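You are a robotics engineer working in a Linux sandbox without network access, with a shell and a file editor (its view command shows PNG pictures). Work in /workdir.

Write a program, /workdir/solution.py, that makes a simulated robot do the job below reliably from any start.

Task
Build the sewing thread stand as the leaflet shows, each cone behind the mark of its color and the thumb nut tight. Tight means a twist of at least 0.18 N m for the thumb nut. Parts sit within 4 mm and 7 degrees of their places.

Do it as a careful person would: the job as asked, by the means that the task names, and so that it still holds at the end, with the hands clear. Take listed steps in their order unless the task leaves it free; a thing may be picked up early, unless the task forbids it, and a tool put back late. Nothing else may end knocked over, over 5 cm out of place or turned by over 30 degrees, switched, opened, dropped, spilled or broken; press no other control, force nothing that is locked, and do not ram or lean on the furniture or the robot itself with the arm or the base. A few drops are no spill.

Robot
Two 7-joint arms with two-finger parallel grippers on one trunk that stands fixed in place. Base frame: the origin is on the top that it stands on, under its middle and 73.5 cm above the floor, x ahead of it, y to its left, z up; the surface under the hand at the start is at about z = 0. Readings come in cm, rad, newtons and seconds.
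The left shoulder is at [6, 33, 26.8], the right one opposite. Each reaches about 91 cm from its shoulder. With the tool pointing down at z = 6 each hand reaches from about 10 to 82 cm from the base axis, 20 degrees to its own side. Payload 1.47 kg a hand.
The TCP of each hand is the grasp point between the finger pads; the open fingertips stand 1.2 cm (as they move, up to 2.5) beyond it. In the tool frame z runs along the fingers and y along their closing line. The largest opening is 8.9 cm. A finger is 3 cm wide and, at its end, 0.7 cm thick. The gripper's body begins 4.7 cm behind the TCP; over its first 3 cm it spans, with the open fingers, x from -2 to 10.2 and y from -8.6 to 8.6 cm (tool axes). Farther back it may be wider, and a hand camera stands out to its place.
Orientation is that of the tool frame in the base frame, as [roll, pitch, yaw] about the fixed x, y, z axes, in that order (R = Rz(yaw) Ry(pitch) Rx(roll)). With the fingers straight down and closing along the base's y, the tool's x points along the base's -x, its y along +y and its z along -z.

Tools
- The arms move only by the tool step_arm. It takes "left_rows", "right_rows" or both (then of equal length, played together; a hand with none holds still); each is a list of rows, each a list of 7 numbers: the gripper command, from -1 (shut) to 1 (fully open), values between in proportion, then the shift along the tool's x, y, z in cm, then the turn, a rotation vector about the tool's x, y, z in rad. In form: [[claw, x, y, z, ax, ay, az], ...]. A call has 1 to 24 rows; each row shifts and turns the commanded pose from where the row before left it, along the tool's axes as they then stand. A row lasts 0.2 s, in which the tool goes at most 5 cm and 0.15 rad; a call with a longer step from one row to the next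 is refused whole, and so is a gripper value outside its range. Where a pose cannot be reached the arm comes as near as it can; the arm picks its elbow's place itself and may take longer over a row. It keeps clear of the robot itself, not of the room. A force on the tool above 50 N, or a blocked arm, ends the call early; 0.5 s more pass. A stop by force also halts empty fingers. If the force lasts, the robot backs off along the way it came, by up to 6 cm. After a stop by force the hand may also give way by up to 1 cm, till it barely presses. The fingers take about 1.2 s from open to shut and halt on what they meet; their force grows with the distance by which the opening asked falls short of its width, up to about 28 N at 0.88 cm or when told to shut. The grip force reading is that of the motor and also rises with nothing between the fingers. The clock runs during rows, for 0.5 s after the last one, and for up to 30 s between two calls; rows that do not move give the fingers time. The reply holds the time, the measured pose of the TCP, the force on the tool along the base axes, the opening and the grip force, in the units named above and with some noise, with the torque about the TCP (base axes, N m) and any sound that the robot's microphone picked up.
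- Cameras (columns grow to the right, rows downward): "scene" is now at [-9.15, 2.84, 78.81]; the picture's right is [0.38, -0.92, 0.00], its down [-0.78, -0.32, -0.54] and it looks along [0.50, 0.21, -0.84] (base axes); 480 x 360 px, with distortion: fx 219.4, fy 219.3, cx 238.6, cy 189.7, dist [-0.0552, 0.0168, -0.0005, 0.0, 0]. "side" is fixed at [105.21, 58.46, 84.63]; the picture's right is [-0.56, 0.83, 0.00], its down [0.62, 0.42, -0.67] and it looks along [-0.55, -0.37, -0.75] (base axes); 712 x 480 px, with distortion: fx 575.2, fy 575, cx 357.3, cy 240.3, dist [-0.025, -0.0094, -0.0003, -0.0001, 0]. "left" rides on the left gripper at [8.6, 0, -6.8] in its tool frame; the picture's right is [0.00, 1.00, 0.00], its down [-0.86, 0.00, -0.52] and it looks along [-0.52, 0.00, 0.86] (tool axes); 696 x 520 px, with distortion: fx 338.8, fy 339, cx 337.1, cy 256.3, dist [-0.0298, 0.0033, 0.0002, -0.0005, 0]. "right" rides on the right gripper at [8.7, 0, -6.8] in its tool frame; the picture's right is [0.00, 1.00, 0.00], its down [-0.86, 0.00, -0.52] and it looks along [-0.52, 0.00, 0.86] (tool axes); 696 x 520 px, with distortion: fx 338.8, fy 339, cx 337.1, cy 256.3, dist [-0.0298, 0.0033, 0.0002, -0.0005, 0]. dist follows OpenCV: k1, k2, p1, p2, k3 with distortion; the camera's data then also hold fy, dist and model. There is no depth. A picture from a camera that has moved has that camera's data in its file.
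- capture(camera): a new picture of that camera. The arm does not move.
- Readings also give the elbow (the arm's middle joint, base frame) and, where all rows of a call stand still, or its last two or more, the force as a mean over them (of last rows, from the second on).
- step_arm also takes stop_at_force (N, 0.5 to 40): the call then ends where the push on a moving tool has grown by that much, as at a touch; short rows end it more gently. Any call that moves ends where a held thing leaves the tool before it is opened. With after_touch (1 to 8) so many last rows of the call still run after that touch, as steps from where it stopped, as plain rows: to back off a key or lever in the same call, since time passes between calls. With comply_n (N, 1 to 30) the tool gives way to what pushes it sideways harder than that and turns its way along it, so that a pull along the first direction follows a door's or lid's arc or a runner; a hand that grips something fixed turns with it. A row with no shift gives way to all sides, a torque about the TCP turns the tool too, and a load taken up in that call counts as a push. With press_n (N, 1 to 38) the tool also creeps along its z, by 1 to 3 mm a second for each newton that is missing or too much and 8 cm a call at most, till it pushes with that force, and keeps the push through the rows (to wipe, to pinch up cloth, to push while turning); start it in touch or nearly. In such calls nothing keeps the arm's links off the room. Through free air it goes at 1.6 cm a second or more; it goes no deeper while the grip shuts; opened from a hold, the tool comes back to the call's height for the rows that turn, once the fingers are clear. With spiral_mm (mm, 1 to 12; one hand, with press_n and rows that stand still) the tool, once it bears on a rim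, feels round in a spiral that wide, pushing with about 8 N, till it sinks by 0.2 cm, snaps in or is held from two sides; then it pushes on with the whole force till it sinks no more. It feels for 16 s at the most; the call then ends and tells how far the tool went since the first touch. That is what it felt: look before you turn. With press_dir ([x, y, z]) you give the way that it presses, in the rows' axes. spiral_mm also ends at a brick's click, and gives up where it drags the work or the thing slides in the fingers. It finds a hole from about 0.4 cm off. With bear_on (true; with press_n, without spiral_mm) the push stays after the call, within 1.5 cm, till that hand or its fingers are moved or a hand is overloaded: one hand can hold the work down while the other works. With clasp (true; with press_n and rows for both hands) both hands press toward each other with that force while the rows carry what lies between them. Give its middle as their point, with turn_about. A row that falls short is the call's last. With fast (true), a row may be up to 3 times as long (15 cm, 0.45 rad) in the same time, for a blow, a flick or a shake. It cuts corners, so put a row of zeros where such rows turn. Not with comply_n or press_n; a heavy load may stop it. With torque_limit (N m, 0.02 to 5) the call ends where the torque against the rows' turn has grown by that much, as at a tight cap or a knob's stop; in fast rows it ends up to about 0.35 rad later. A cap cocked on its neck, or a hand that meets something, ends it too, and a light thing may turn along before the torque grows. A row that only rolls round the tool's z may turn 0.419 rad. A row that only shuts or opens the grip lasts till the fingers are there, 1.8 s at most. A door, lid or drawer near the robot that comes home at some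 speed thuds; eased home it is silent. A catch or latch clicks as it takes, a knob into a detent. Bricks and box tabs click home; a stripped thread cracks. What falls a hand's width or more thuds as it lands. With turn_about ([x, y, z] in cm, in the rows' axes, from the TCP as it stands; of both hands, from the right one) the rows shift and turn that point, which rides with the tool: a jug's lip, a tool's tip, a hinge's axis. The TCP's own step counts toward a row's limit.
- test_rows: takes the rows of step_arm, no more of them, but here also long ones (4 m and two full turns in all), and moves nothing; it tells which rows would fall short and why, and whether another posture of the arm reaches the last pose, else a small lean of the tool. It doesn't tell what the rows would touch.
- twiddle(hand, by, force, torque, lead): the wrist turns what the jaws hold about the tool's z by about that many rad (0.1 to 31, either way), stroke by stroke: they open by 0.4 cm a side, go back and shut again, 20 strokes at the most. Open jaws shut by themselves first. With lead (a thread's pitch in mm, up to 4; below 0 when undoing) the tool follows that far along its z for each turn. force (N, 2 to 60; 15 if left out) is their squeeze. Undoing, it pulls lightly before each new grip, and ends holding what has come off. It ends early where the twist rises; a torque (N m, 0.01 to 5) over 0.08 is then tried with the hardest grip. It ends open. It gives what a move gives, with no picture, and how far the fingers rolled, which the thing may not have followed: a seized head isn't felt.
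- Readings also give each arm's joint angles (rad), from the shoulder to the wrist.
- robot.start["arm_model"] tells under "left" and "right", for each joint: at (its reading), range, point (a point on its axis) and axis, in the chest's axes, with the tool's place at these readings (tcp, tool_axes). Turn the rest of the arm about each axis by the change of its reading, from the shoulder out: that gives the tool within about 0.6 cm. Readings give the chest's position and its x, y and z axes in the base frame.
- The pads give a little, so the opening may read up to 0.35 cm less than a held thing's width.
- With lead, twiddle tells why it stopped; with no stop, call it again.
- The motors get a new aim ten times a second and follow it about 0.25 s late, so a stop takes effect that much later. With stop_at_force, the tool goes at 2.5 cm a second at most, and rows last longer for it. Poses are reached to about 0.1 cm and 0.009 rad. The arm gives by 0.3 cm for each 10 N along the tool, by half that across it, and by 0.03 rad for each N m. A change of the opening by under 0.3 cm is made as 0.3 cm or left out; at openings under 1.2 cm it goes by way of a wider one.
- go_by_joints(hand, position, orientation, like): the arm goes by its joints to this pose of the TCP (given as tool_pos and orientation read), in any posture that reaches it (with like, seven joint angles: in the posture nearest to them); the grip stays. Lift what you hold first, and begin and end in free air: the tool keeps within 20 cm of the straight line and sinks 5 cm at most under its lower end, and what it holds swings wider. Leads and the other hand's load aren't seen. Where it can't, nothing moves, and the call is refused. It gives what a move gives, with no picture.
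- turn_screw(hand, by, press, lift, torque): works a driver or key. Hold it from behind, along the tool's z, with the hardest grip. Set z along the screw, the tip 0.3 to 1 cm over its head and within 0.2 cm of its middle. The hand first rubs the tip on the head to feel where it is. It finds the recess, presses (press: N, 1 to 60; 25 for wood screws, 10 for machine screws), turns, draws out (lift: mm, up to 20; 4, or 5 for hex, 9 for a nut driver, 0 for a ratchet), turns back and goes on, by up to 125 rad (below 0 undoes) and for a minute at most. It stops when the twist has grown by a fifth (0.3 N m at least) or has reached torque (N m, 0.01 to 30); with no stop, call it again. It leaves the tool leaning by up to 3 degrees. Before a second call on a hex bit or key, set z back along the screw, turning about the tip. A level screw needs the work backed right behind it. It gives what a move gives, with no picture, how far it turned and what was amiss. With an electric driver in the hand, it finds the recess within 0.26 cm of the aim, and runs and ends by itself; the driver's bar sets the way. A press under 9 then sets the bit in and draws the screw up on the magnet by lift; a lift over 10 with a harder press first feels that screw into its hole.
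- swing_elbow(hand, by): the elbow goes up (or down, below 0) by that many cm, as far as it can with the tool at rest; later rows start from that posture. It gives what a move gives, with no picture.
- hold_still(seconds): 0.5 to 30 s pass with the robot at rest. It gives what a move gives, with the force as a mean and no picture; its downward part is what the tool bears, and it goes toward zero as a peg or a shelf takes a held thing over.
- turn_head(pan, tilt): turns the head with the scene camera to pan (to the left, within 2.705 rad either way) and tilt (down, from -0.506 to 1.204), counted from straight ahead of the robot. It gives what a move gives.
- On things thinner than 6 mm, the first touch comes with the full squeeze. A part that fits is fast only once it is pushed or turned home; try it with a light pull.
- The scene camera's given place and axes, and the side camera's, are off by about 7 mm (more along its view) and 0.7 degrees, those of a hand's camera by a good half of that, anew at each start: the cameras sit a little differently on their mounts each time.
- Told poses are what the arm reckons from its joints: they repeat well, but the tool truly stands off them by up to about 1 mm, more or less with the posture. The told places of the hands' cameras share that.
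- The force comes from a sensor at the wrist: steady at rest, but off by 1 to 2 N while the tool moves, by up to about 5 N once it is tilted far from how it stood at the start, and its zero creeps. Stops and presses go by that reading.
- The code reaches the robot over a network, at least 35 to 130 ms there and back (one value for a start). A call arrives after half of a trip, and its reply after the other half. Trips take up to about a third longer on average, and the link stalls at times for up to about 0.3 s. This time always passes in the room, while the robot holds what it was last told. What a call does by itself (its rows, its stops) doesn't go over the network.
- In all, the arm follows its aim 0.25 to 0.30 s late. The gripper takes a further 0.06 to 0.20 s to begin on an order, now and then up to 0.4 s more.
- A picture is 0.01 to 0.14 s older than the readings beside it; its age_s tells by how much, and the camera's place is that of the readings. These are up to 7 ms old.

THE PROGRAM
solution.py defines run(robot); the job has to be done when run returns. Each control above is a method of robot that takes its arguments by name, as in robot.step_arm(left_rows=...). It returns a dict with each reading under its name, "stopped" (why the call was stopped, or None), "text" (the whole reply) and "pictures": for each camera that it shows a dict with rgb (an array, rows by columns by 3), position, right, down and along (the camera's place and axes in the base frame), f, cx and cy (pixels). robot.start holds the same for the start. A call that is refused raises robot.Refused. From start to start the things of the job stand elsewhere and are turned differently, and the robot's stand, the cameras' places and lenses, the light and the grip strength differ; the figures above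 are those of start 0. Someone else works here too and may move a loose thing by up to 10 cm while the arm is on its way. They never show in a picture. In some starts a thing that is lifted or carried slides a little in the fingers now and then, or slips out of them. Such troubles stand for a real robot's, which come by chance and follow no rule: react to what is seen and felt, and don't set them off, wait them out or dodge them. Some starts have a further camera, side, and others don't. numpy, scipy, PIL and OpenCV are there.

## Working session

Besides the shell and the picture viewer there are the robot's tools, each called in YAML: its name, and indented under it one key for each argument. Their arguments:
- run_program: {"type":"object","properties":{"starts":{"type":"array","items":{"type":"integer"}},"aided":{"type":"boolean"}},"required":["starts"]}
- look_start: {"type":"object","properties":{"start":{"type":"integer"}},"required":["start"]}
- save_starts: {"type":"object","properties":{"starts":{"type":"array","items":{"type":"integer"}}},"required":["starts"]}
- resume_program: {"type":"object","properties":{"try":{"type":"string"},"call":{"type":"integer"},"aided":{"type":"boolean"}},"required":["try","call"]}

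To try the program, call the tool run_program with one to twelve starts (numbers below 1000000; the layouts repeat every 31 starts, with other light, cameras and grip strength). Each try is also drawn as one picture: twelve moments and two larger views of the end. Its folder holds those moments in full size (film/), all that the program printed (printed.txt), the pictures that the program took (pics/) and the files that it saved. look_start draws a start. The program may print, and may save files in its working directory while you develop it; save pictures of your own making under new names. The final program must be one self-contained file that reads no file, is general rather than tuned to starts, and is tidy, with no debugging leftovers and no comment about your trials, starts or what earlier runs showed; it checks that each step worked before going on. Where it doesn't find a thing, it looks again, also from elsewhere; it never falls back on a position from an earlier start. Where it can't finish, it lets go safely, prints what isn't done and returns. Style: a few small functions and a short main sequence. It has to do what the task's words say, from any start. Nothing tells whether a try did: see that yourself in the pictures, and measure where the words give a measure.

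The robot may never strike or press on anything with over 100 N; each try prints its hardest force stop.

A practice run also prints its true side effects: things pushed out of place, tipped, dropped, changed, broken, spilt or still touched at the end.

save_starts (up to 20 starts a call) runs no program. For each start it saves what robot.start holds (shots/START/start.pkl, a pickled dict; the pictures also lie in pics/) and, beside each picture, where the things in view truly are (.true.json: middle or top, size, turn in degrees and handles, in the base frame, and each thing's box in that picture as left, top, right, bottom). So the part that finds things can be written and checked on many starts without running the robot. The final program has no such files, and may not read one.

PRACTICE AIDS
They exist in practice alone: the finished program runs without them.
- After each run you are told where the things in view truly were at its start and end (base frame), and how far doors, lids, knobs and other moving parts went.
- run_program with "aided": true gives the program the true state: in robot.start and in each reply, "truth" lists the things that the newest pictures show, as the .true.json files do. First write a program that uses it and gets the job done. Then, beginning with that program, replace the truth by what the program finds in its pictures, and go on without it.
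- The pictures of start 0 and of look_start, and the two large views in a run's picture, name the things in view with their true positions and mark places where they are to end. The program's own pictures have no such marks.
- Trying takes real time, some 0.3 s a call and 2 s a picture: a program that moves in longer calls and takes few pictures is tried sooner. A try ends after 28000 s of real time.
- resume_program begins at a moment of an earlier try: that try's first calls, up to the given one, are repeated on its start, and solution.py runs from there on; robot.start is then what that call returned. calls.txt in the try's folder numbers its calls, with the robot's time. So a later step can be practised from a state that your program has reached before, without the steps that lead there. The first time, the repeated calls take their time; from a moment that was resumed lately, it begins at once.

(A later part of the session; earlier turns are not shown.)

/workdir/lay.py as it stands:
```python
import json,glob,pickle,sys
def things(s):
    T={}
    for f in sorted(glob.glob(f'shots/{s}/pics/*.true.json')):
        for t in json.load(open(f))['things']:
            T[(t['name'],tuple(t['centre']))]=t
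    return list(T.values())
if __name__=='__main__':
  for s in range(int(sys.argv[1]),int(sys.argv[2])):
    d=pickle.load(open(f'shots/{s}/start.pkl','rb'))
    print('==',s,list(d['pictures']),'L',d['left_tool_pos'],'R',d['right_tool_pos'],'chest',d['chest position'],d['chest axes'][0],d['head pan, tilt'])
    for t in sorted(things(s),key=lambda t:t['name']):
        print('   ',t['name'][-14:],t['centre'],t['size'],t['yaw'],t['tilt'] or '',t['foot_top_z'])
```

View /tmp/m.png

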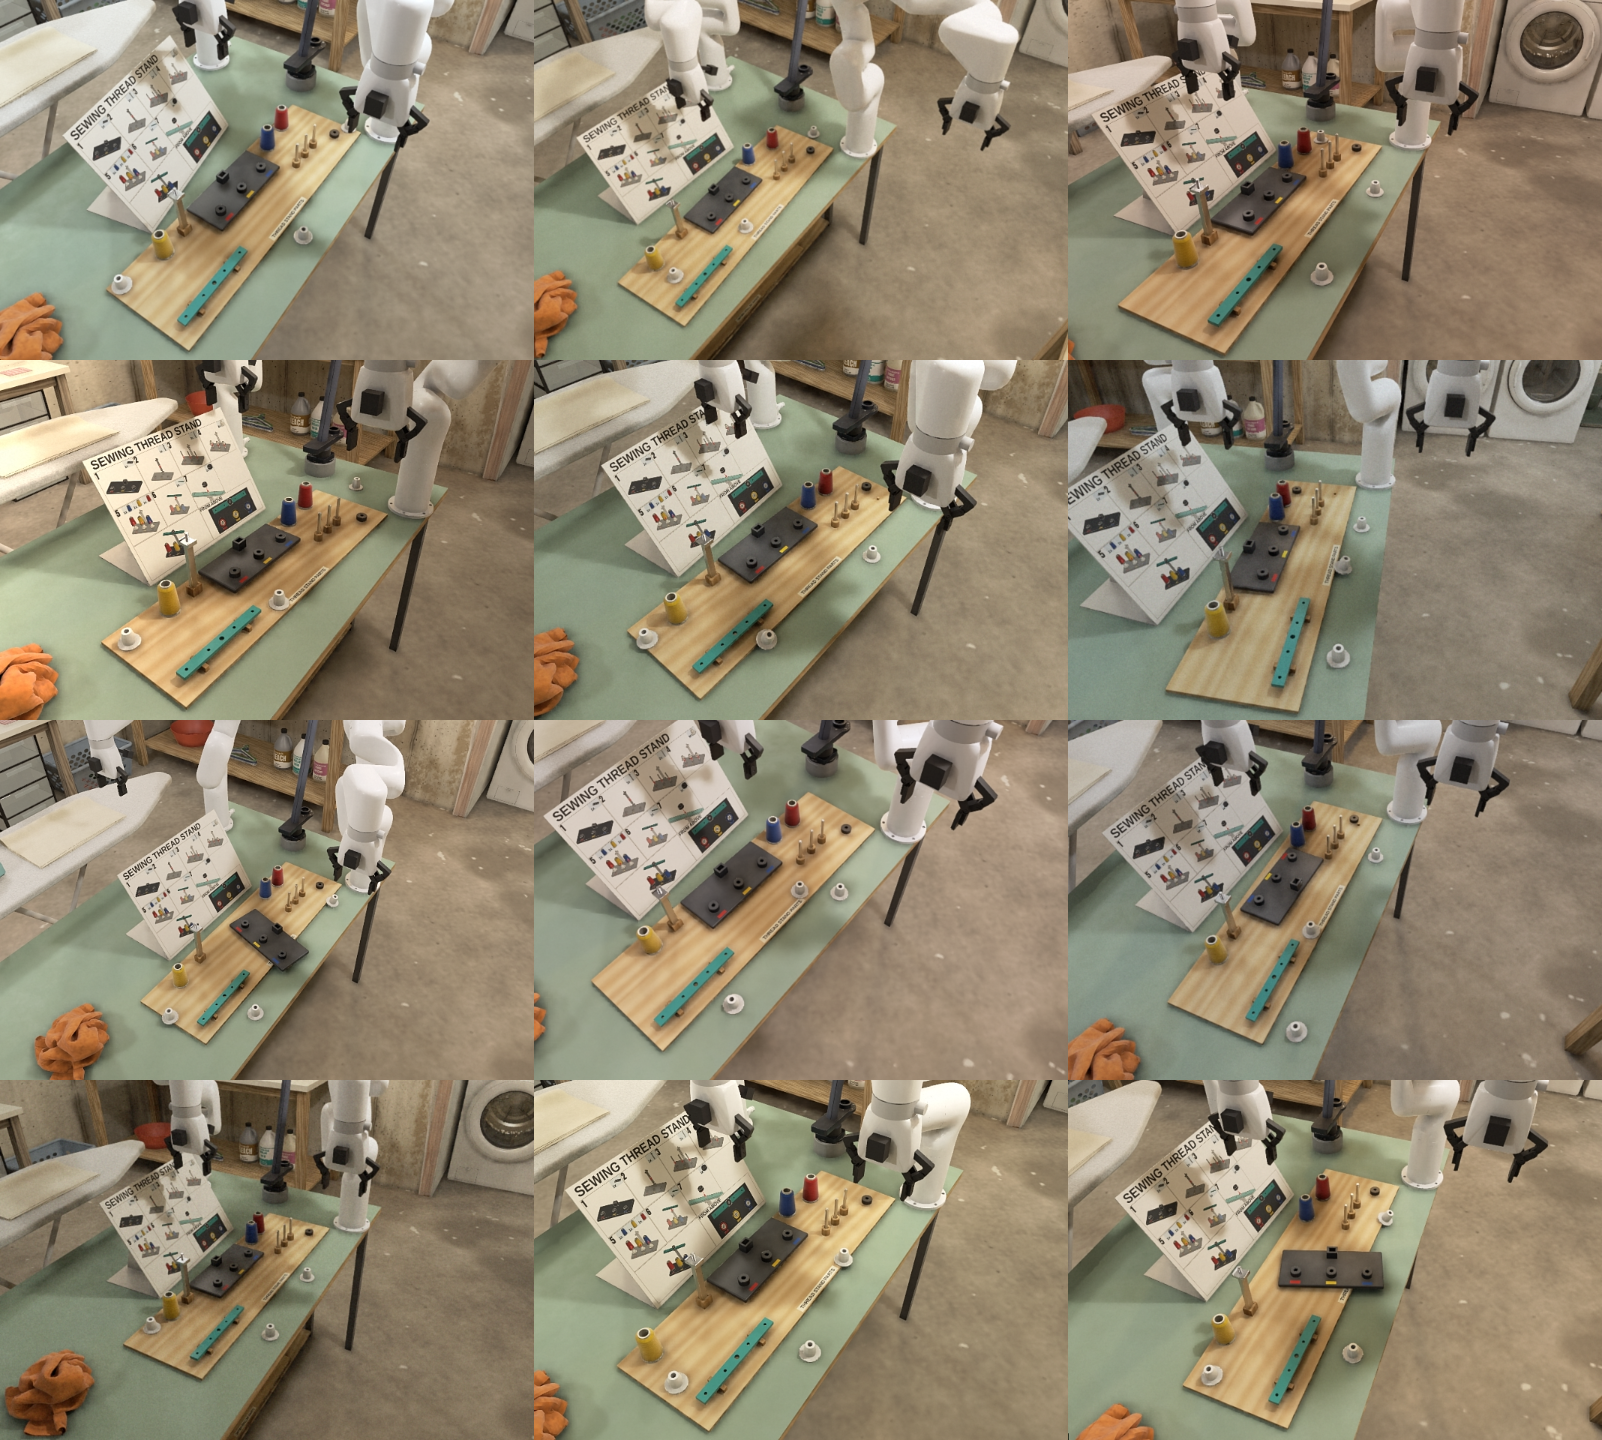

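```bash
cd /workdir; cat > lay2.py <<'E'
from lay import *
import numpy as np
for s in range(40):
    d=pickle.load(open(f'shots/{s}/start.pkl','rb'))
    T=things(s)
    g=lambda n:[t for t in T if n in t['name']]
    f=lambda t:'(%.0f,%.0f%s%s)'%(t['centre'][0],t['centre'][1],'' if t['foot_top_z'][0]>0.5 else 'T',' t%d'%t['tilt'] if t['tilt'] else '')
    y=lambda t:'%d'%((t['yaw']+360)%360-180)
    print(s,'S' if 'side' in d['pictures'] else '-','B',[f(t)+y(t) for t in g('board')][0],'F',*[f(t)+y(t) for t in g('foot')],'M',*[f(t)+y(t) for t in g('mast')],'G',*[f(t)+y(t) for t in g('guide')],'N',*[f(t) for t in g('nut')],'H',*[f(t) for t in g('holder')],'C',*[t['name'][0]+f(t) for t in g('mini')],'S',*[f(t) for t in g('spindle')][:1],len(g('spindle')),'L',*[f(t)+y(t) for t in g('leaflet')])
E
python3 lay2.py; python3 -c "
import pickle
for s in range(31):
    d=pickle.load(open(f'shots/{s}/start.pkl','rb'));print(s,[round(x) for x in d['left_tool_pos']+d['right_tool_pos']],d['left_orientation'][2],d['right_orientation'][2],d['pictures']['left']['f'],end=' | ')
"
```

```text
0 S B (50,16T)0 F (50,11)0 M (67,8)0 G (74,24)0 N (18,22) H (85,7) (52,32T) (13,24) C r(23,7) y(74,8) b(32,8) S (34,19) 3 L (53,-12T)12
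1 S B (51,18T)4 F (52,12)4 M (69,12)4 G (75,27)4 N (19,22) H (56,25) (80,20) (10,17T) C r(24,9) y(80,13) b(34,8) S (35,20) 3 L (52,-12T)-1
2 S B (52,15T)0 F (52,9)0 M (68,7)0 G (76,22)0 N (20,21) H (68,33T) (36,33T) (18,9) C r(26,7) y(76,7) b(35,7) S (36,18) 3 L (49,-10T)1
3 S B (52,16T)-3 F (51,11)-3 M (68,8)-3 G (76,23)-3 N (21,25) H (86,8) (61,25) (4,15T) C r(24,9) y(75,8) b(34,10) S (36,20) 3 L (51,-11T)-2
4 S B (50,16T)0 F (50,11)0 M (67,8)0 G (74,24)0 N (16,17) H (87,10) (71,29T t19) (37,32T) C r(24,8) y(79,10) b(32,8) S (34,19) 3 L (52,-11T)6
5 S B (50,16T)0 F (50,10)0 M (67,8)0 G (74,24)0 N (19,11) H (76,32T) (51,30T t14) (33,32T) C r(26,8) y(74,8) b(33,9) S (34,19) 3 L (52,-12T)-6
6 S B (66,-62T)0 F (49,21 t1)-104 M (67,8)0 G (74,24)0 N (18,22) H (87,15) (73,33T) (22,30T t15) C r(24,8) y(77,9) b(32,8) S (34,19) 3 L
7 S B (50,16T)0 F (50,11)0 M (67,8)0 G (74,24)0 N (18,22) H (72,32T) (41,25) (35,32T) C r(24,8) y(74,8) b(32,8) S (34,19) 3 L (52,-11T)5
8 S B (50,15T)0 F (49,12)177 M (68,8)0 G (75,23)0 N (18,20) H (84,32T) (60,24) (29,30T) C r(25,8) y(74,8) b(33,8) S (35,18) 3 L (49,-10T)-5
9 S B (51,16T)-1 F (51,10)-1 M (68,8)-1 G (76,23)-1 N (20,23) H (69,34T) (81,6) (42,32T) C r(27,7) y(75,8) b(33,8) S (35,19) 3 L (49,-10T)2
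10 S B (50,16T)0 F (50,11)0 M (67,8)0 G (74,24)0 N (18,22) H (65,34T) (84,17) (40,27) C r(24,8) y(82,8) b(33,7) S (34,19) 3 L (53,-10T)2
11 S B (51,15T)-1 F (51,20 t1)-71 M (68,8)-1 G (76,22)-1 N (19,22) H (85,8) (70,33T) (29,28T t24) C r(26,8) y(76,6) b(35,7) S (35,19) 3 L (47,-12T)-5
12 S B (50,16T)0 F (50,10)0 M (67,8)0 G (74,24)0 N (16,15) H (78,17) (64,34T) (33,30T) C r(24,8) y(83,8) b(32,8) S (34,19) 3 L (51,-12T)-10
13 S B (51,15T)0 F (51,9)0 M (68,8)0 G (76,22)0 N (20,15) H (86,8) (64,28T t17) (36,33T) C r(22,6) y(75,8) b(34,7) S (35,18) 3 L (53,-10T)2
14 S B (50,16T)0 F (50,10)0 M (67,8)0 G (74,24)0 N (20,21) H (81,-4T) (54,26) (44,32T) C r(24,8) y(75,9) b(33,9) S (34,19) 3 L (48,-9T)-5
15 S B (55,15T)0 F (53,19 t1)-96 M (72,8)0 G (79,23)0 N (23,21) H (67,33T) (69,16) (35,27) C r(29,8) y(79,8) b(37,8) S (39,18) 3 L (52,-8T)0
16 S B (50,16T)0 F (50,10)0 M (67,8)0 G (74,24)0 N (20,19) H (58,33T) (80,-3T) (18,32T) C r(24,8) y(85,9) b(31,10) S (34,19) 3 L (48,-12T)-5
17 S B (50,16T)0 F (50,10)0 M (67,8)0 G (74,24)0 N (18,22) H (58,21) (64,32T) (21,-6T) C r(24,8) y(74,7) b(32,8) S (34,19) 3 L (51,-10T)-4
18 S B (50,16T)0 F (50,11)0 M (67,8)0 G (74,24)0 N (18,22) H (68,32T) (47,23) (11,14T t22) C r(24,8) y(73,10) b(32,8) S (34,19) 3 L (50,-11T)-3
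19 S B (50,16T)-1 F (50,10)-1 M (67,8)-1 G (75,22)-1 N (20,20) H (86,2T t22) (70,32T) (22,32T) C r(24,9) y(73,6) b(32,8) S (34,19) 3 L (50,-10T)3
20 S B (50,16T)0 F (50,10)0 M (67,8)0 G (74,24)0 N (18,22) H (60,33T) (78,-5T) (18,27) C r(24,8) y(74,8) b(32,8) S (34,19) 3 L (48,-11T)0
21 S B (50,16T)0 F (50,11)0 M (67,8)0 G (74,24)0 N (19,12) H (71,31T) (54,22) (36,28) C r(24,8) y(83,7) b(32,8) S (34,19) 3 L (48,-10T)-1
22 S B (50,16T)0 F (50,10)0 M (67,8)0 G (74,24)0 N (16,21) H (65,33T) (47,25) (34,33T) C r(20,7) y(74,8) b(32,8) S (34,19) 3 L (48,-10T)-3
23 S B (52,18T)4 F (52,13)4 M (69,12)4 G (76,27)4 N (19,22) H (58,29) (46,29) (17,16) C r(28,8) y(82,11) b(34,9) S (36,20) 3 L (50,-11T)-3
24 S B (50,18T)2 F (50,12)2 M (68,11)2 G (74,26)2 N (18,23) H (87,11) (51,30) (41,30T t24) C r(22,9) y(75,12) b(32,10) S (34,20) 3 L (52,-12T)3
25 S B (50,16T)0 F (50,10)0 M (67,8)0 G (74,24)0 N (18,22) H (57,22) (82,30T t15) (51,32T) C r(20,8) y(74,9) b(32,8) S (34,19) 3 L (47,-11T)-4
26 S B (52,15T)0 F (52,9)0 M (69,7)0 G (76,22)0 N (21,14) H (59,24) (40,33T) (18,2T t23) C r(26,7) y(81,6) b(34,7) S (36,18) 3 L (49,-11T)0
27 S B (50,17T)0 F (50,12)0 M (67,10)0 G (74,25)0 N (20,19) H (89,16T t17) (52,26) (34,27) C r(24,11) y(84,10) b(32,10) S (34,20) 3 L (50,-10T)-10
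28 S B (50,16T)-2 F (50,23)-136 M (67,8)-2 G (75,23)-2 N (18,15) H (86,7) (44,6) (9,13T) C r(24,10) y(79,8) b(32,9) S (34,20) 3 L (47,-12T)2
29 S B (50,16T)0 F (51,20 t1)104 M (67,8)0 G (74,24)0 N (18,22) H (68,18) (74,31T) (24,34T) C r(24,8) y(85,8) b(32,8) S (34,19) 3 L (49,-9T)-1
30 S B (50,16T)0 F (50,10)0 M (67,8)0 G (74,24)0 N (16,22) H (83,11) (75,32T) (38,31T) C r(24,8) y(74,8) b(32,8) S (34,19) 3 L (50,-10T)-5
31 S B (50,16T)0 F (50,11)0 M (67,8)0 G (74,24)0 N (18,22) H (85,7) (52,32T) (13,24) C r(23,7) y(74,8) b(32,8) S (34,19) 3 L (53,-12T)12
32 S B (51,18T)4 F (52,12)4 M (69,12)4 G (75,27)4 N (19,22) H (56,25) (80,20) (10,17T) C r(24,9) y(80,13) b(34,8) S (35,20) 3 L (52,-12T)-1
33 S B (52,15T)0 F (52,9)0 M (68,7)0 G (76,22)0 N (20,21) H (68,33T) (36,33T) (18,9) C r(26,7) y(76,7) b(35,7) S (36,18) 3 L (49,-10T)1
34 S B (52,16T)-3 F (51,11)-3 M (68,8)-3 G (76,22)-3 N (21,25) H (86,8) (61,25) (4,15T) C r(24,9) y(75,8) b(34,10) S (36,20) 3 L (51,-11T)-2
35 S B (50,16T)0 F (50,11)0 M (67,8)0 G (74,24)0 N (16,17) H (87,10) (71,29T t19) (37,32T) C r(24,8) y(79,10) b(32,8) S (34,19) 3 L (52,-11T)6
36 S B (50,16T)0 F (50,10)0 M (67,8)0 G (74,24)0 N (19,11) H (76,32T) (51,30T t14) (33,32T) C r(26,8) y(74,8) b(33,9) S (34,19) 3 L (52,-12T)-6
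37 S B (50,16T)0 F (49,21 t1)-104 M (67,8)0 G (74,24)0 N (18,22) H (87,15) (73,33T) (22,30T t15) C r(24,8) y(77,9) b(32,8) S (34,19) 3 L (51,-8T)-1
38 S B (50,16T)0 F (50,10)0 M (67,8)0 G (74,24)0 N (18,22) H (72,32T) (41,25) (35,32T) C r(24,8) y(74,8) b(32,8) S (34,19) 3 L (52,-11T)5
39 S B (50,15T)0 F (49,12)177 M (68,8)0 G (75,23)0 N (18,20) H (84,32T) (60,24) (29,30T) C r(25,8) y(74,8) b(33,8) S (35,18) 3 L (49,-10T)-5
0 [41, 40, 29, 39, -4, 32] -3.141 -3.141 338.8 | 1 [23, 69, 35, 46, 0, 27] -3.141 -3.141 338.8 | 2 [45, 45, 25, 51, -1, 27] 3.141 3.142 338.8 | 3 [42, 34, 31, 39, -5, 32] -3.14 3.141 338.8 | 4 [46, 45, 28, 46, -5, 27] -3.14 -3.142 338.8 | 5 [42, 49, 29, 46, -1, 28] -3.141 -3.141 338.8 | 6 [42, 43, 31, 44, -45, 31] 3.142 3.141 338.8 | 7 [33, 46, 36, 39, 5, 28] -3.14 -3.14 338.8 | 8 [40, 48, 32, 46, 1, 28] -3.141 -3.14 338.8 | 9 [40, 40, 30, 46, -3, 30] 3.14 3.141 338.8 | 10 [41, 34, 27, 46, 0, 26] 3.141 -3.141 338.8 | 11 [44, 48, 35, 46, 1, 28] 3.141 -3.142 338.8 | 12 [40, 34, 28, 51, -1, 29] 3.14 -3.141 338.8 | 13 [42, 33, 27, 39, -7, 28] 3.142 3.14 338.8 | 14 [44, 43, 26, 50, -7, 34] 3.14 -3.141 338.8 | 15 [39, 37, 34, 46, 5, 26] 3.14 3.141 338.8 | 16 [43, 45, 35, 39, -5, 31] -3.142 -3.141 338.8 | 17 [44, 41, 35, 39, -6, 32] 3.14 3.138 338.8 | 18 [40, 50, 31, 39, 4, 32] 3.141 -3.14 338.8 | 19 [41, 34, 26, 46, 2, 27] 3.142 -3.14 338.8 | 20 [47, 46, 28, 46, 0, 35] -3.141 3.14 338.8 | 21 [36, 30, 34, 39, -3, 30] 3.141 3.141 338.8 | 22 [36, 48, 34, 46, 0, 26] -3.141 -3.141 338.8 | 23 [35, 49, 33, 39, 4, 35] 3.142 -3.141 338.8 | 24 [45, 37, 29, 46, 2, 35] 3.141 3.141 338.8 | 25 [41, 46, 26, 46, -3, 34] -3.14 -3.141 338.8 | 26 [39, 42, 36, 46, -4, 35] -3.14 3.141 338.8 | 27 [47, 37, 26, 46, 3, 27] -3.141 -3.141 338.8 | 28 [36, 29, 35, 54, -6, 28] -3.14 -3.142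 338.8 | 29 [38, 51, 32, 46, 1, 35] -3.14 -3.141 338.8 | 30 [41, 34, 26, 54, 3, 25] -3.141 3.14 338.8 | 
```

```bash
mkdir -p /workdir/dev; cd /workdir; cat > dev/x_lib.py <<'E'
import numpy as np, pickle, time
from scipy.spatial.transform import Rotation as Rot
DOWN=np.diag([-1.,1.,-1.])
def Rz(a): return Rot.from_euler('z',a,degrees=True).as_matrix()
def Ry(a): return Rot.from_euler('y',a,degrees=True).as_matrix()
def Rx(a): return Rot.from_euler('x',a,degrees=True).as_matrix()
def toolR(yaw=0,lean=0):
    # yaw 0: camera toward the robot; lean>0: fingers point ahead (away from camera side)
    return Rz(yaw)@Ry(-lean)@DOWN
class Bot:
    def __init__(s,robot):
        s.r=robot; s.st=robot.start; s.claw={'left':1.,'right':1.}; s.n=0; s.log=[]
    def pose(s,h):
        return np.array(s.st[h+'_tool_pos']), Rot.from_euler('xyz',s.st[h+'_orientation']).as_matrix()
    def rows(s,h,p,R,claw=None,v=4.,w=0.14):
        p0,R0=s.pose(h); p=np.array(p,float)
        rv=Rot.from_matrix(R0.T@R).as_rotvec()
        n=int(max(1,np.ceil(np.linalg.norm(p-p0)/v),np.ceil(np.linalg.norm(rv)/w)))
        c=s.claw[h] if claw is None else claw
        out=[];Rc=R0
        for i in range(n):
            out.append([c,*(Rc.T@(p-p0)/n),*(rv/n)]); Rc=Rc@Rot.from_rotvec(rv/n).as_matrix()
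        return [[float(x) for x in r] for r in out]
    def step(s,h,rows,**k):
        s.st=s.r.step_arm(**{h+'_rows':rows},**k); s.claw[h]=rows[-1][0]
        return s.st
    def move(s,h,p,R=None,claw=None,v=4.,w=0.14,**k):
        if R is None: R=s.pose(h)[1]
        rows=s.rows(h,p,R,claw,v,w)
        for i in range(0,len(rows),24):
            s.step(h,rows[i:i+24],**k)
            if s.st['stopped']: print('STOP',s.st['stopped']);break
        q,Q=s.pose(h)
        print(h,'->',np.round(p,2),'err',np.round(q-p,2),round(Rot.from_matrix(Q.T@R).magnitude(),3),'F',s.st[h+'_ft_force'],'gap',s.st[h+'_finger_gap'],'t',s.st['time_s'],'q',s.st[h+'_joint angles'])
    def snap(s,cam,name):
        st=s.r.capture(camera=cam); p=dict(st['pictures'][cam])
        p['st']={k:v for k,v in st.items() if k!='pictures'}
        pickle.dump(p,open(name+'.pkl','wb')); return p
E
cat > dev/e1.py <<'E'
def run(robot):
    b=Bot(robot)
    b.move('right',[35,-30,42],toolR(0))
    print(b.st['text']); print(b.st.keys(), b.st['pictures'].keys())
    b.move('left',[52,14,30],toolR(-90,0))
    b.snap('left','leaf0')
    b.move('left',[52,12,26],toolR(-90,25))
    b.snap('left','leaf1')
    for i,(x,y,z) in enumerate([(61,2,22),(44,2,22),(61,5,18),(44,5,17)]):
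        b.move('left',[x,y,z+2],toolR(-90,25 if i<2 else 10))
        b.snap('left','leaf%d'%(i+2))
    print(robot.test_rows(left_rows=[[1,0,0,-5,0,0,0],[1,0,-60,0,0,0,0]]))
E
cat dev/x_lib.py dev/e1.py > solution.py
```

```text
(no output)
```

run_program:
  starts: [0]
  aided: true

```text
start 0: the program ran to its end; ended at 13 s after 14 calls; force stops 0; side effects: none; picture: runs/003_start0/film.png
truly, at the start (base frame, cm): thread stand foot middle [50.0, 10.6, 2.7], turned -180.0 degrees; mast middle [67.0, 8.5, 8.7], turned -180.0 degrees; spindle middle [34.0, 19.0, 4.9], turned -180.0 degrees; cone holder middle [85.4, 6.7, 2.5], turned 123.0 degrees; red mini cone middle [22.9, 7.1, 4.5], turned 104.0 degrees; spindle middle [29.5, 19.0, 4.9], turned -180.0 degrees; cone holder middle [52.4, 32.2, 1.6], turned 78.0 degrees; yellow mini cone middle [74.0, 8.5, 4.5], turned -180.0 degrees; spindle middle [25.0, 19.0, 4.9], turned -180.0 degrees; cone holder middle [12.7, 23.9, 2.5], turned -177.0 degrees; blue mini cone middle [32.2, 8.5, 4.5], turned -180.0 degrees; guide arm middle [74.5, 23.5, 2.5], turned -180.0 degrees; thumb nut middle [18.0, 22.0, 1.7], turned -180.0 degrees; thread stand leaflet middle [53.1, -11.6, 13.3], turned -168.0 degrees; thread stand parts board middle [50.0, 16.0, 1.6], turned -180.0 degrees
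truly, at the end (base frame, cm): thread stand foot middle [50.0, 10.6, 2.7], turned -180.0 degrees; mast middle [67.0, 8.5, 8.7], turned -180.0 degrees; spindle middle [34.0, 19.0, 4.9], turned -180.0 degrees; cone holder middle [85.4, 6.7, 2.5], turned 123.0 degrees; red mini cone middle [22.9, 7.1, 4.5], turned 104.0 degrees; spindle middle [29.5, 19.0, 4.9], turned -180.0 degrees; cone holder middle [52.4, 32.2, 1.6], turned 78.0 degrees; yellow mini cone middle [74.0, 8.5, 4.5], turned -180.0 degrees; spindle middle [25.0, 19.0, 4.9], turned -180.0 degrees; cone holder middle [12.7, 23.9, 2.5], turned -177.0 degrees; blue mini cone middle [32.2, 8.5, 4.5], turned -180.0 degrees; guide arm middle [74.5, 23.5, 2.5], turned -180.0 degrees; thumb nut middle [18.0, 22.0, 1.7], turned -180.0 degrees; thread stand leaflet middle [53.1, -11.6, 13.3], turned -168.0 degrees; thread stand parts board middle [50.0, 16.0, 1.6], turned -180.0 degrees
eft -> [44  5 19] err [ 0.03  0.08 -0.09] 0.005 F [-0.1, -0.1, 0.0] gap 8.88 t 13.4 q [-0.515, -0.035, 1.087, 2.206, 0.23, 0.866, 2.002]
{'stopped': None, 'text': "left hand would fall short: row 2 (row 2: the arm would meet the robot's body; short by 12.4 cm and 0.0 rad; another posture of the arm reaches the last pose)", 'left hand would fall short': "row 2 (row 2: the arm would meet the robot's body; short by 12.4 cm and 0.0 rad; another posture of the arm reaches the last pose)", 'truth': [{'name': 'thread stand foot', 'centre': [50.0, 10.6, 2.7], 'size': [25.0, 11.3, 3.6], 'yaw': -180.0, 'tilt': 0, 'foot_top_z': [0.9, 4.5]}, {'name': 'mast', 'centre': [67.0, 8.5, 8.7], 'size': [2.4, 2.9, 15.5], 'yaw': -180.0, 'tilt': 0, 'foot_top_z': [0.9, 16.4]}, {'name': 'spindle', 'centre': [34.0, 19.0, 4.9], 'size': [0.8, 0.8, 8.0], 'yaw':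 -180.0, 'tilt': 0, 'foot_top_z': [0.9, 8.9]}, {'name': 'cone holder', 'centre': [85.4, 6.7, 2.5], 'size': [4.4, 4.4, 3.2], 'yaw': 123.0, 'tilt': 0, 'foot_top_z': [0.9, 4.1]}, {'name': 'red mini cone', 'centre': [22.9, 7.1, 4.5], 'size': [4.4, 4.4, 7.1], 'yaw': 104.0, 'tilt': 0, 'foot_top_z': [0.9, 8.0]}, {'name': 'spindle', 'centre': [29.5, 19.0, 4.9], 'size': [0.8, 0.8, 8.0], 'yaw': -180.0, 'tilt': 0, 'foot_top_z': [0.9, 8.9]}, {'name': 'cone holder', 'centre': [52.4, 32.2, 1.6], 'size': [4.4, 4.4, 3.2], 'yaw': 78.0, 'tilt': 0, 'foot_top_z': [0.0, 3.2]}, {'name': 'yellow mini cone', 'centre': [74.0, 8.5, 4.5], 'size': [4.4, 4.4, 7.1], 'yaw': -180.0, 'tilt': 0, 'foot_top_z': [0.9, 8.0]}, {'name': 'spindle', 'centre': [25.0, 19.0, 4.9], 'size': [0.8, 0.8, 8.0], 'yaw': -180.0, 'tilt': 0, 'foot_top_z': [0.9, 8.9]}, {'name': 'cone holder', 'centre': [12.7, 23.9, 2.5], 'size': [4.4, 4.4, 3.2], 'yaw': -177.0, 'tilt': 0, 'foot_top_z': [0.9, 4.1]}, {'name': 'blue mini cone', 'centre': [32.2, 8.5, 4.5], 'size': [4.4, 4.4, 7.1], 'yaw': -180.0, 'tilt': 0, 'foot_top_z': [0.9, 8.0]}, {'name': 'guide arm', 'centre': [74.5, 23.5, 2.5], 'size': [21.0, 2.2, 0.8], 'yaw': -180.0, 'tilt': 0, 'foot_top_z': [2.1, 2.9]}, {'name': 'thumb nut', 'centre': [18.0, 22.0, 1.7], 'size': [2.8, 2.8, 1.6], 'yaw': -180.0, 'tilt': 0, 'foot_top_z': [0.9, 2.5]}, {'name': 'thread stand leaflet', 'centre': [53.1, -11.6, 13.3], 'size': [42.0, 19.3, 26.5], 'yaw': -168.0, 'tilt': 0, 'foot_top_z': [0.0, 26.5]}, {'name': 'thread stand parts board', 'centre': [50.0, 16.0, 1.6], 'size': [76.0, 23.5, 3.1], 'yaw': -180.0, 'tilt': 0, 'foot_top_z': [0.0, 3.1]}], 'pictures': {}}
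```

```bash
cd /workdir; ls -R runs/003_start0 | head -60; cut -c1-400 runs/003_start0/printed.txt | head -50; cat runs/003_start0/calls.txt | cut -c1-200
```

```text
runs/003_start0:
calls.txt
film
film.png
leaf0.pkl
leaf1.pkl
leaf2.pkl
leaf3.pkl
leaf4.pkl
leaf5.pkl
pics
printed.txt
solution.py

runs/003_start0/film:
00_0s.png
01_0s.png
02_5s.png
03_5s.png
04_5s.png
05_5s.png
06_12s.png
07_12s.png
08_12s.png
09_12s.png
10_13s.png
11_13s.png

runs/003_start0/pics:
000_left.json
000_left.png
000_right.json
000_right.png
000_scene.json
000_scene.png
000_side.json
000_side.png
004_left.json
004_left.png
006_left.json
006_left.png
008_left.json
008_left.png
010_left.json
010_left.png
013_left.json
013_left.png
015_left.json
015_left.png
right -> [ 35 -30  42] err [-0.08 -0.08  0.05] 0.002 F [0.2, 0.0, -0.1] gap 8.88 t 2.2 q [0.501, -0.599, -0.246, 2.0, -0.138, 1.723, -2.866]
time_s: 2.2
left_tool_pos: [41.5, 40.27, 28.52]
left_orientation: [-3.141, 0.0, -3.141]
left_ft_force: [-0.1, -0.1, 0.1]
left_moment: [0.01, -0.01, 0.0]
left_finger_gap: 8.88
left_gripper_force: 0.1
left_joint angles: [-0.944, -0.496, 0.609, 2.253, 0.286, 1.318, 2.674]
left_elbow: [2.49, 23.0, 54.59]
right_tool_pos: [34.92, -30.08, 42.05]
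right_orientation: [3.14, 0.001, -3.141]
right_ft_force: [0.2, 0.0, -0.1]
right_moment: [0.0, 0.02, 0.0]
right_finger_gap: 8.88
right_gripper_force: 0.1
right_joint angles: [0.501, -0.599, -0.246, 2.0, -0.138, 1.723, -2.866]
right_elbow: [-4.21, -40.01, 53.89]
right joints allow a turn about the tool's z of: [6.283, -1.571]
chest position: [0.01, -0.0, 26.83]
chest axes: [[1.0, -0.0001, 0.0], [0.0001, 1.0, 0.0], [0.0, 0.0, 1.0]]
head pan, tilt: [0.393, 0.998]
dict_keys(['stopped', 'text', 'time_s', 'left_tool_pos', 'left_orientation', 'left_ft_force', 'left_moment', 'left_finger_gap', 'left_gripper_force', 'left_joint angles', 'left_elbow', 'right_tool_pos', 'right_orientation', 'right_ft_force', 'right_moment', 'right_finger_gap', 'right_gripper_force', 'right_joint angles', 'right_elbow', "right joints allow a turn about the tool's z of", 'chest posi
left -> [52 14 30] err [ 0.01 -0.1  -0.03] 0.006 F [-0.3, 0.2, 0.5] gap 8.88 t 5.3 q [-0.532, 0.108, 0.976, 1.761, -0.094, 1.319, 2.032]
left -> [52 12 26] err [-0.04  0.05  0.02] 0.006 F [-0.7, 0.0, 0.1] gap 8.88 t 6.8 q [-0.649, 0.019, 0.918, 2.004, 0.469, 1.059, 1.62]
left -> [61  2 24] err [ 0.03 -0.03  0.1 ] 0.002 F [-0.1, -0.4, -0.1] gap 8.88 t 8.2 q [-0.265, 0.555, 0.846, 1.557, -0.017, 0.99, 2.035]
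left -> [44  2 24] err [-0.03 -0.01 -0.06] 0.003 F [-0.1, -0.3, -0.3] gap 8.88 t 10.0 q [-0.579, -0.19, 1.075, 2.182, 0.691, 0.946, 1.695]
left -> [61  5 20] err [ 0.07 -0.02  0.02] 0.004 F [-0.2, -0.4, 0.0] gap 8.88 t 11.6 q [-0.182, 0.606, 0.798, 1.506, -0.295, 1.117, 2.192]
left -> [44  5 19] err [ 0.03  0.08 -0.09] 0.005 F [-0.1, -0.1, 0.0] gap 8.88 t 13.4 q [-0.515, -0.035, 1.087, 2.206, 0.23, 0.866, 2.002]
{'stopped': None, 'text': "left hand would fall short: row 2 (row 2: the arm would meet the robot's body; short by 12.4 cm and 0.0 rad; another posture of the arm reaches the last pose)", 'left hand would fall short': "row 2 (row 2: the arm would meet the robot's body; short by 12.4 cm and 0.0 rad; another posture of the arm reaches the last pose)", 'truth': [{'name': 'thread stand foot', 'centre'
1 2.2 s step_arm
2 5.3 s step_arm
3 5.4 s capture
4 6.8 s step_arm
5 6.8 s capture
6 8.2 s step_arm
7 8.2 s capture
8 10.0 s step_arm
9 10.0 s capture
10 11.6 s step_arm
11 11.6 s capture
12 13.4 s step_arm
13 13.4 s capture
14 13.4 s test_rows
```

```bash
cd /workdir; cat > mont.py <<'E'
import sys,cv2,numpy as np,pickle
# mont.py out cols scale [-r] files...
def load(f):
    if f.endswith('.pkl'): return pickle.load(open(f,'rb'))['rgb'][:,:,::-1].copy()
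    return cv2.imread(f)
def mont(ims,cols,sc=1.0):
    ims=[cv2.resize(i,None,fx=sc,fy=sc,interpolation=cv2.INTER_CUBIC if sc>1 else cv2.INTER_AREA) if sc!=1 else i for i in ims]
    H=max(i.shape[0] for i in ims);W=max(i.shape[1] for i in ims)
    rows=(len(ims)+cols-1)//cols
    o=np.zeros((rows*H,cols*W,3),np.uint8)
    for k,i in enumerate(ims): o[k//cols*H:k//cols*H+i.shape[0],k%cols*W:k%cols*W+i.shape[1]]=i
    return o
if __name__=='__main__':
    a=sys.argv[1:]; rot='-r' in a
    if rot:a.remove('-r')
    ims=[load(f) for f in a[3:]]
    if rot: ims=[i[::-1,::-1].copy() for i in ims]
    cv2.imwrite(a[0],mont(ims,int(a[1]),float(a[2])))
E
python3 mont.py /tmp/m.png 2 1.3 -r runs/003_start0/leaf{0,1,2,3}.pkl
```

```text
(no output)
```

View /tmp/m.png

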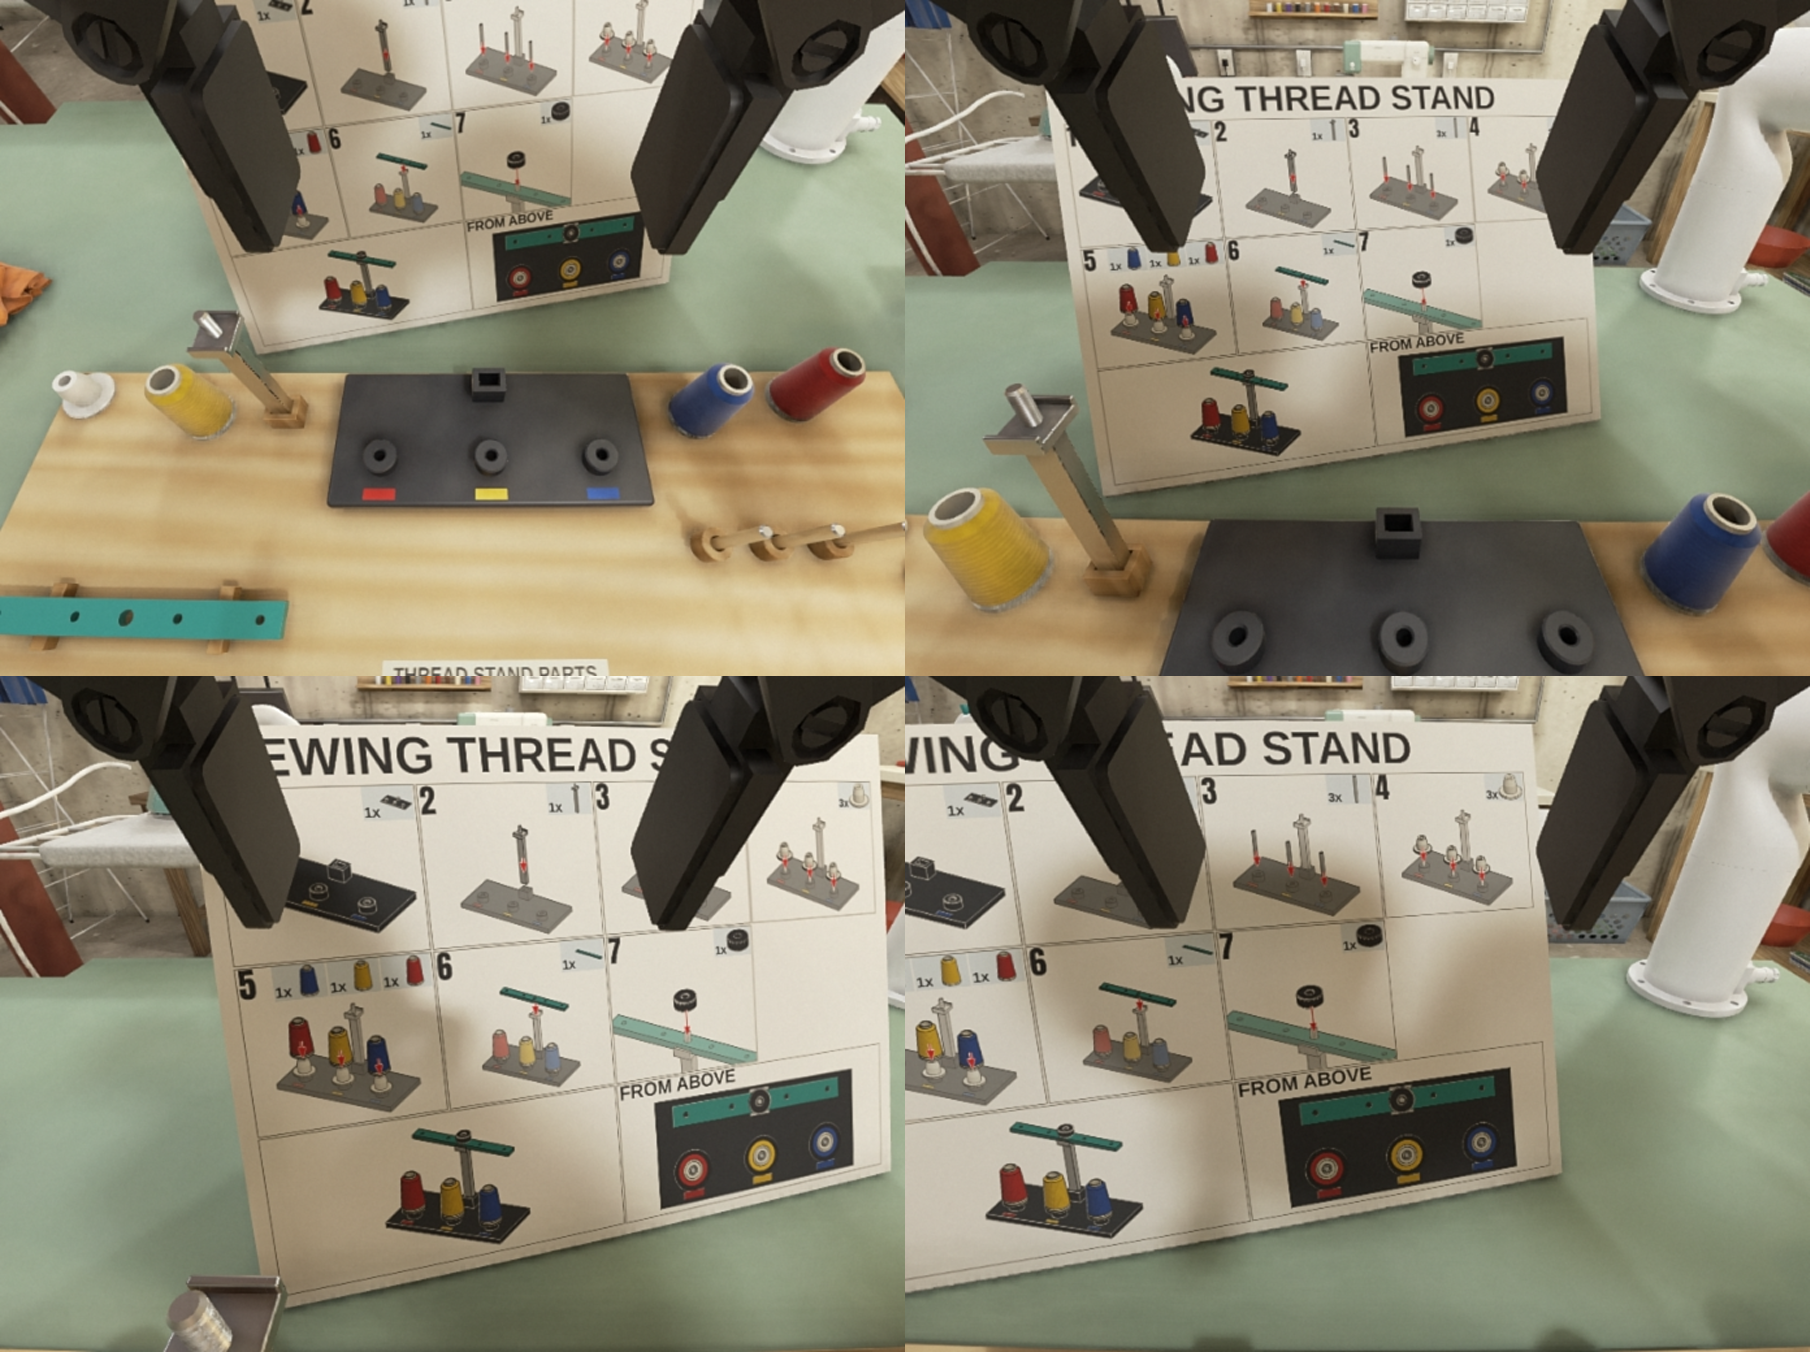

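```bash
cd /workdir; cat > dev/e2.py <<'E'
def run(robot):
    b=Bot(robot)
    b.move('right',[35,-30,42],toolR(0))
    def view(name,target,yaw,el,d,h='left',via=None):
        # camera looks at target from distance d with elevation el (deg)
        R=toolR(yaw,90-el-31.2)
        along=R@np.array([-0.518,0,0.8555])
        cam=np.array(target)-d*along
        p=cam-R@np.array([8.6,0,-6.8])
        if via:
            b.move(h,[*b.pose(h)[0][:2],via]); b.move(h,[p[0],p[1],via],R)
        b.move(h,p,R); b.snap(h,name)
    view('foot_top',[50,10.6,2],-90,88,22,via=28)
    view('foot_45',[50,10.6,2],-90,45,20)
    view('sock_top',[50,7,4],-90,88,15)
    view('mast_side',[67,8.5,9],-90,20,22,via=28)
    view('mast_head',[67,8.5,15],-90,20,14)
    view('mast_top',[67,8.5,15],-90,85,15,via=28)
    view('guide_top',[74.5,23.5,3],-30,85,18,via=28)
    view('guide_side',[74.5,23.5,3],0,35,20,via=28)
    view('mast_head2',[67,8.5,14],0,10,15,via=28)
    view('holder_side',[52.4,32.2,1.6],0,25,15,via=28)
    view('holder_top',[52.4,32.2,1.6],0,88,15)
    view('spin_side',[29.5,19,5],-90,25,17,via=25)
    view('cone_side',[32.2,8.5,4.5],-130,25,24,via=25)
    view('cone_top',[32.2,8.5,8],-90,88,15,via=25)
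    view('nut_top',[18,22,2.5],-90,88,14,via=25)
    view('nut_side',[18,22,2],-90,35,15)
    b.move('left',[30,30,30],toolR(-90))
    b.move('left',[45,35,35],toolR(0))
    b.move('right',[45,-12,45],toolR(90,60))
    b.snap('right','grip0')
    b.move('left',[45,35,35],toolR(-90))
    b.snap('right','grip1')
    b.step('left',[[-1,0,0,0,0,0,0]]); print(b.st['text'])
    b.snap('right','grip2')
    b.snap('left','grip3')
E
cat dev/x_lib.py dev/e2.py > solution.py
```

```text
(no output)
```

run_program:
  starts: [0]

```text
start 0: the program ran to its end; ended at 80 s after 64 calls; force stops 0; side effects: none; picture: runs/004_start0/film.png
truly, at the start (base frame, cm): thread stand foot middle [50.0, 10.6, 2.7], turned -180.0 degrees; mast middle [67.0, 8.5, 8.7], turned -180.0 degrees; spindle middle [34.0, 19.0, 4.9], turned -180.0 degrees; cone holder middle [85.4, 6.7, 2.5], turned 123.0 degrees; red mini cone middle [22.9, 7.1, 4.5], turned 104.0 degrees; spindle middle [29.5, 19.0, 4.9], turned -180.0 degrees; cone holder middle [52.4, 32.2, 1.6], turned 78.0 degrees; yellow mini cone middle [74.0, 8.5, 4.5], turned -180.0 degrees; spindle middle [25.0, 19.0, 4.9], turned -180.0 degrees; cone holder middle [12.7, 23.9, 2.5], turned -177.0 degrees; blue mini cone middle [32.2, 8.5, 4.5], turned -180.0 degrees; guide arm middle [74.5, 23.5, 2.5], turned -180.0 degrees; thumb nut middle [18.0, 22.0, 1.7], turned -180.0 degrees; thread stand leaflet middle [53.1, -11.6, 13.3], turned -168.0 degrees; thread stand parts board middle [50.0, 16.0, 1.6], turned -180.0 degrees
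truly, at the end (base frame, cm): thread stand foot middle [50.0, 10.6, 2.7], turned -180.0 degrees; mast middle [67.0, 8.5, 8.7], turned -180.0 degrees; spindle middle [34.0, 19.0, 4.9], turned -180.0 degrees; cone holder middle [85.4, 6.7, 2.5], turned 123.0 degrees; red mini cone middle [22.9, 7.1, 4.5], turned 104.0 degrees; spindle middle [29.5, 19.0, 4.9], turned -180.0 degrees; cone holder middle [52.4, 32.2, 1.6], turned 78.0 degrees; yellow mini cone middle [74.0, 8.5, 4.5], turned -180.0 degrees; spindle middle [25.0, 19.0, 4.9], turned -180.0 degrees; cone holder middle [12.7, 23.9, 2.5], turned -177.0 degrees; blue mini cone middle [32.2, 8.5, 4.5], turned -180.0 degrees; guide arm middle [74.5, 23.5, 2.5], turned -180.0 degrees; thumb nut middle [18.0, 22.0, 1.7], turned -180.0 degrees; thread stand leaflet middle [53.1, -11.6, 13.3], turned -168.0 degrees; thread stand parts board middle [50.0, 16.0, 1.6], turned -180.0 degrees
4.9 q [2.424, 0.209, -2.34, 2.164, 0.604, 1.532, 0.77]
left -> [32.2   4.83 25.  ] err [ 0.01 -0.04  0.1 ] 0.01 F [-0.1, 0.3, 0.0] gap 8.88 t 57.5 q [2.302, 0.874, -1.733, 1.906, 0.393, 1.67, 1.936]
left -> [32.2   4.83 12.86] err [ 0.09 -0.02 -0.04] 0.004 F [0.1, 0.1, 0.3] gap 8.88 t 58.9 q [2.258, 0.969, -1.517, 2.093, 0.56, 1.412, 1.963]
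left -> [32.29  4.81 25.  ] err [-0.12  0.05  0.07] 0.005 F [-0.3, 0.6, -0.1] gap 8.88 t 60.3 q [2.318, 0.874, -1.742, 1.92, 0.394, 1.658, 1.944]
left -> [18.  18.3 25. ] err [ 0.02 -0.02  0.03] 0.005 F [0.2, 0.4, 0.7] gap 8.88 t 61.9 q [2.887, 1.333, -2.21, 2.484, 0.407, 1.843, 1.723]
left -> [18.   18.3   6.36] err [-0.1   0.16 -0.03] 0.011 F [-0.3, 0.5, -0.1] gap 8.88 t 63.5 q [2.936, 1.457, -1.637, 2.737, 0.958, 1.606, 1.785]
left -> [18.   23.67  7.85] err [ 0.02 -3.08 -0.85] 0.537 F [-0.2, 0.2, 0.1] gap 8.88 t 64.9 q [3.058, 1.765, -1.817, 3.042, 1.218, 1.789, 1.56]
left -> [30 30 30] err [-0.03 -0.15  0.02] 0.003 F [-0.2, 0.1, -0.2] gap 8.88 t 67.7 q [2.19, 1.145, -2.539, 2.456, 0.546, 1.724, 0.991]
left -> [45 35 35] err [ 0.03  0.07 -0.06] 0.004 F [-0.3, -0.2, -0.5] gap 8.88 t 70.7 q [1.41, 1.007, -2.183, 1.916, 0.801, 1.85, 2.342]
STOP stopped in row 14 (right hand): the arm was blocked (forearm on something outside); the commanded pose is now the measured one
right -> [ 45 -12  45] err [-1.6  -2.65 -0.04] 0.268 F [0.4, 0.8, -0.5] gap 8.88 t 73.9 q [2.363, -1.843, -0.527, 2.077, -1.161, 1.689, -3.068]
left -> [45 35 35] err [0.02 0.05 0.08] 0.005 F [-0.3, -0.1, -0.4] gap 8.88 t 76.9 q [1.712, 0.695, -2.187, 1.953, 0.552, 1.627, 0.997]
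time_s: 79.7
left_tool_pos: [45.03, 35.05, 35.07]
left_orientation: [3.14, 0.0, 1.567]
left_ft_force: [-0.2, 0.0, 0.0]
left_mean force: [-0.23, -0.11, -0.18]
left_moment: [0.01, -0.03, -0.01]
left_finger_gap: 0.0
left_gripper_force: 21.9
left_joint angles: [1.71, 0.696, -2.187, 1.953, 0.552, 1.627, 0.997]
left_elbow: [7.89, 16.09, 51.21]
right_tool_pos: [43.35, -14.76, 45.01]
right_orientation: [2.986, 0.904, -1.913]
right_ft_force: [0.3, 0.9, -0.3]
right_mean force: [0.36, 0.84, -0.36]
right_moment: [-0.06, 0.01, 0.01]
right_finger_gap: 8.88
right_gripper_force: 0.1
right_joint angles: [2.36, -1.841, -0.527, 2.077, -1.157, 1.688, -3.068]
right_elbow: [28.7, -51.91, 23.4]
left joints allow a turn about the tool's z of: [4.538, -2.618]
chest position: [0.01, -0.0, 26.83]
chest axes: [[1.0, 0.0, 0.0], [0.0, 1.0, 0.0], [0.0, 0.0, 1.0]]
head pan, tilt: [0.393, 0.998]
stops so far: 1
```

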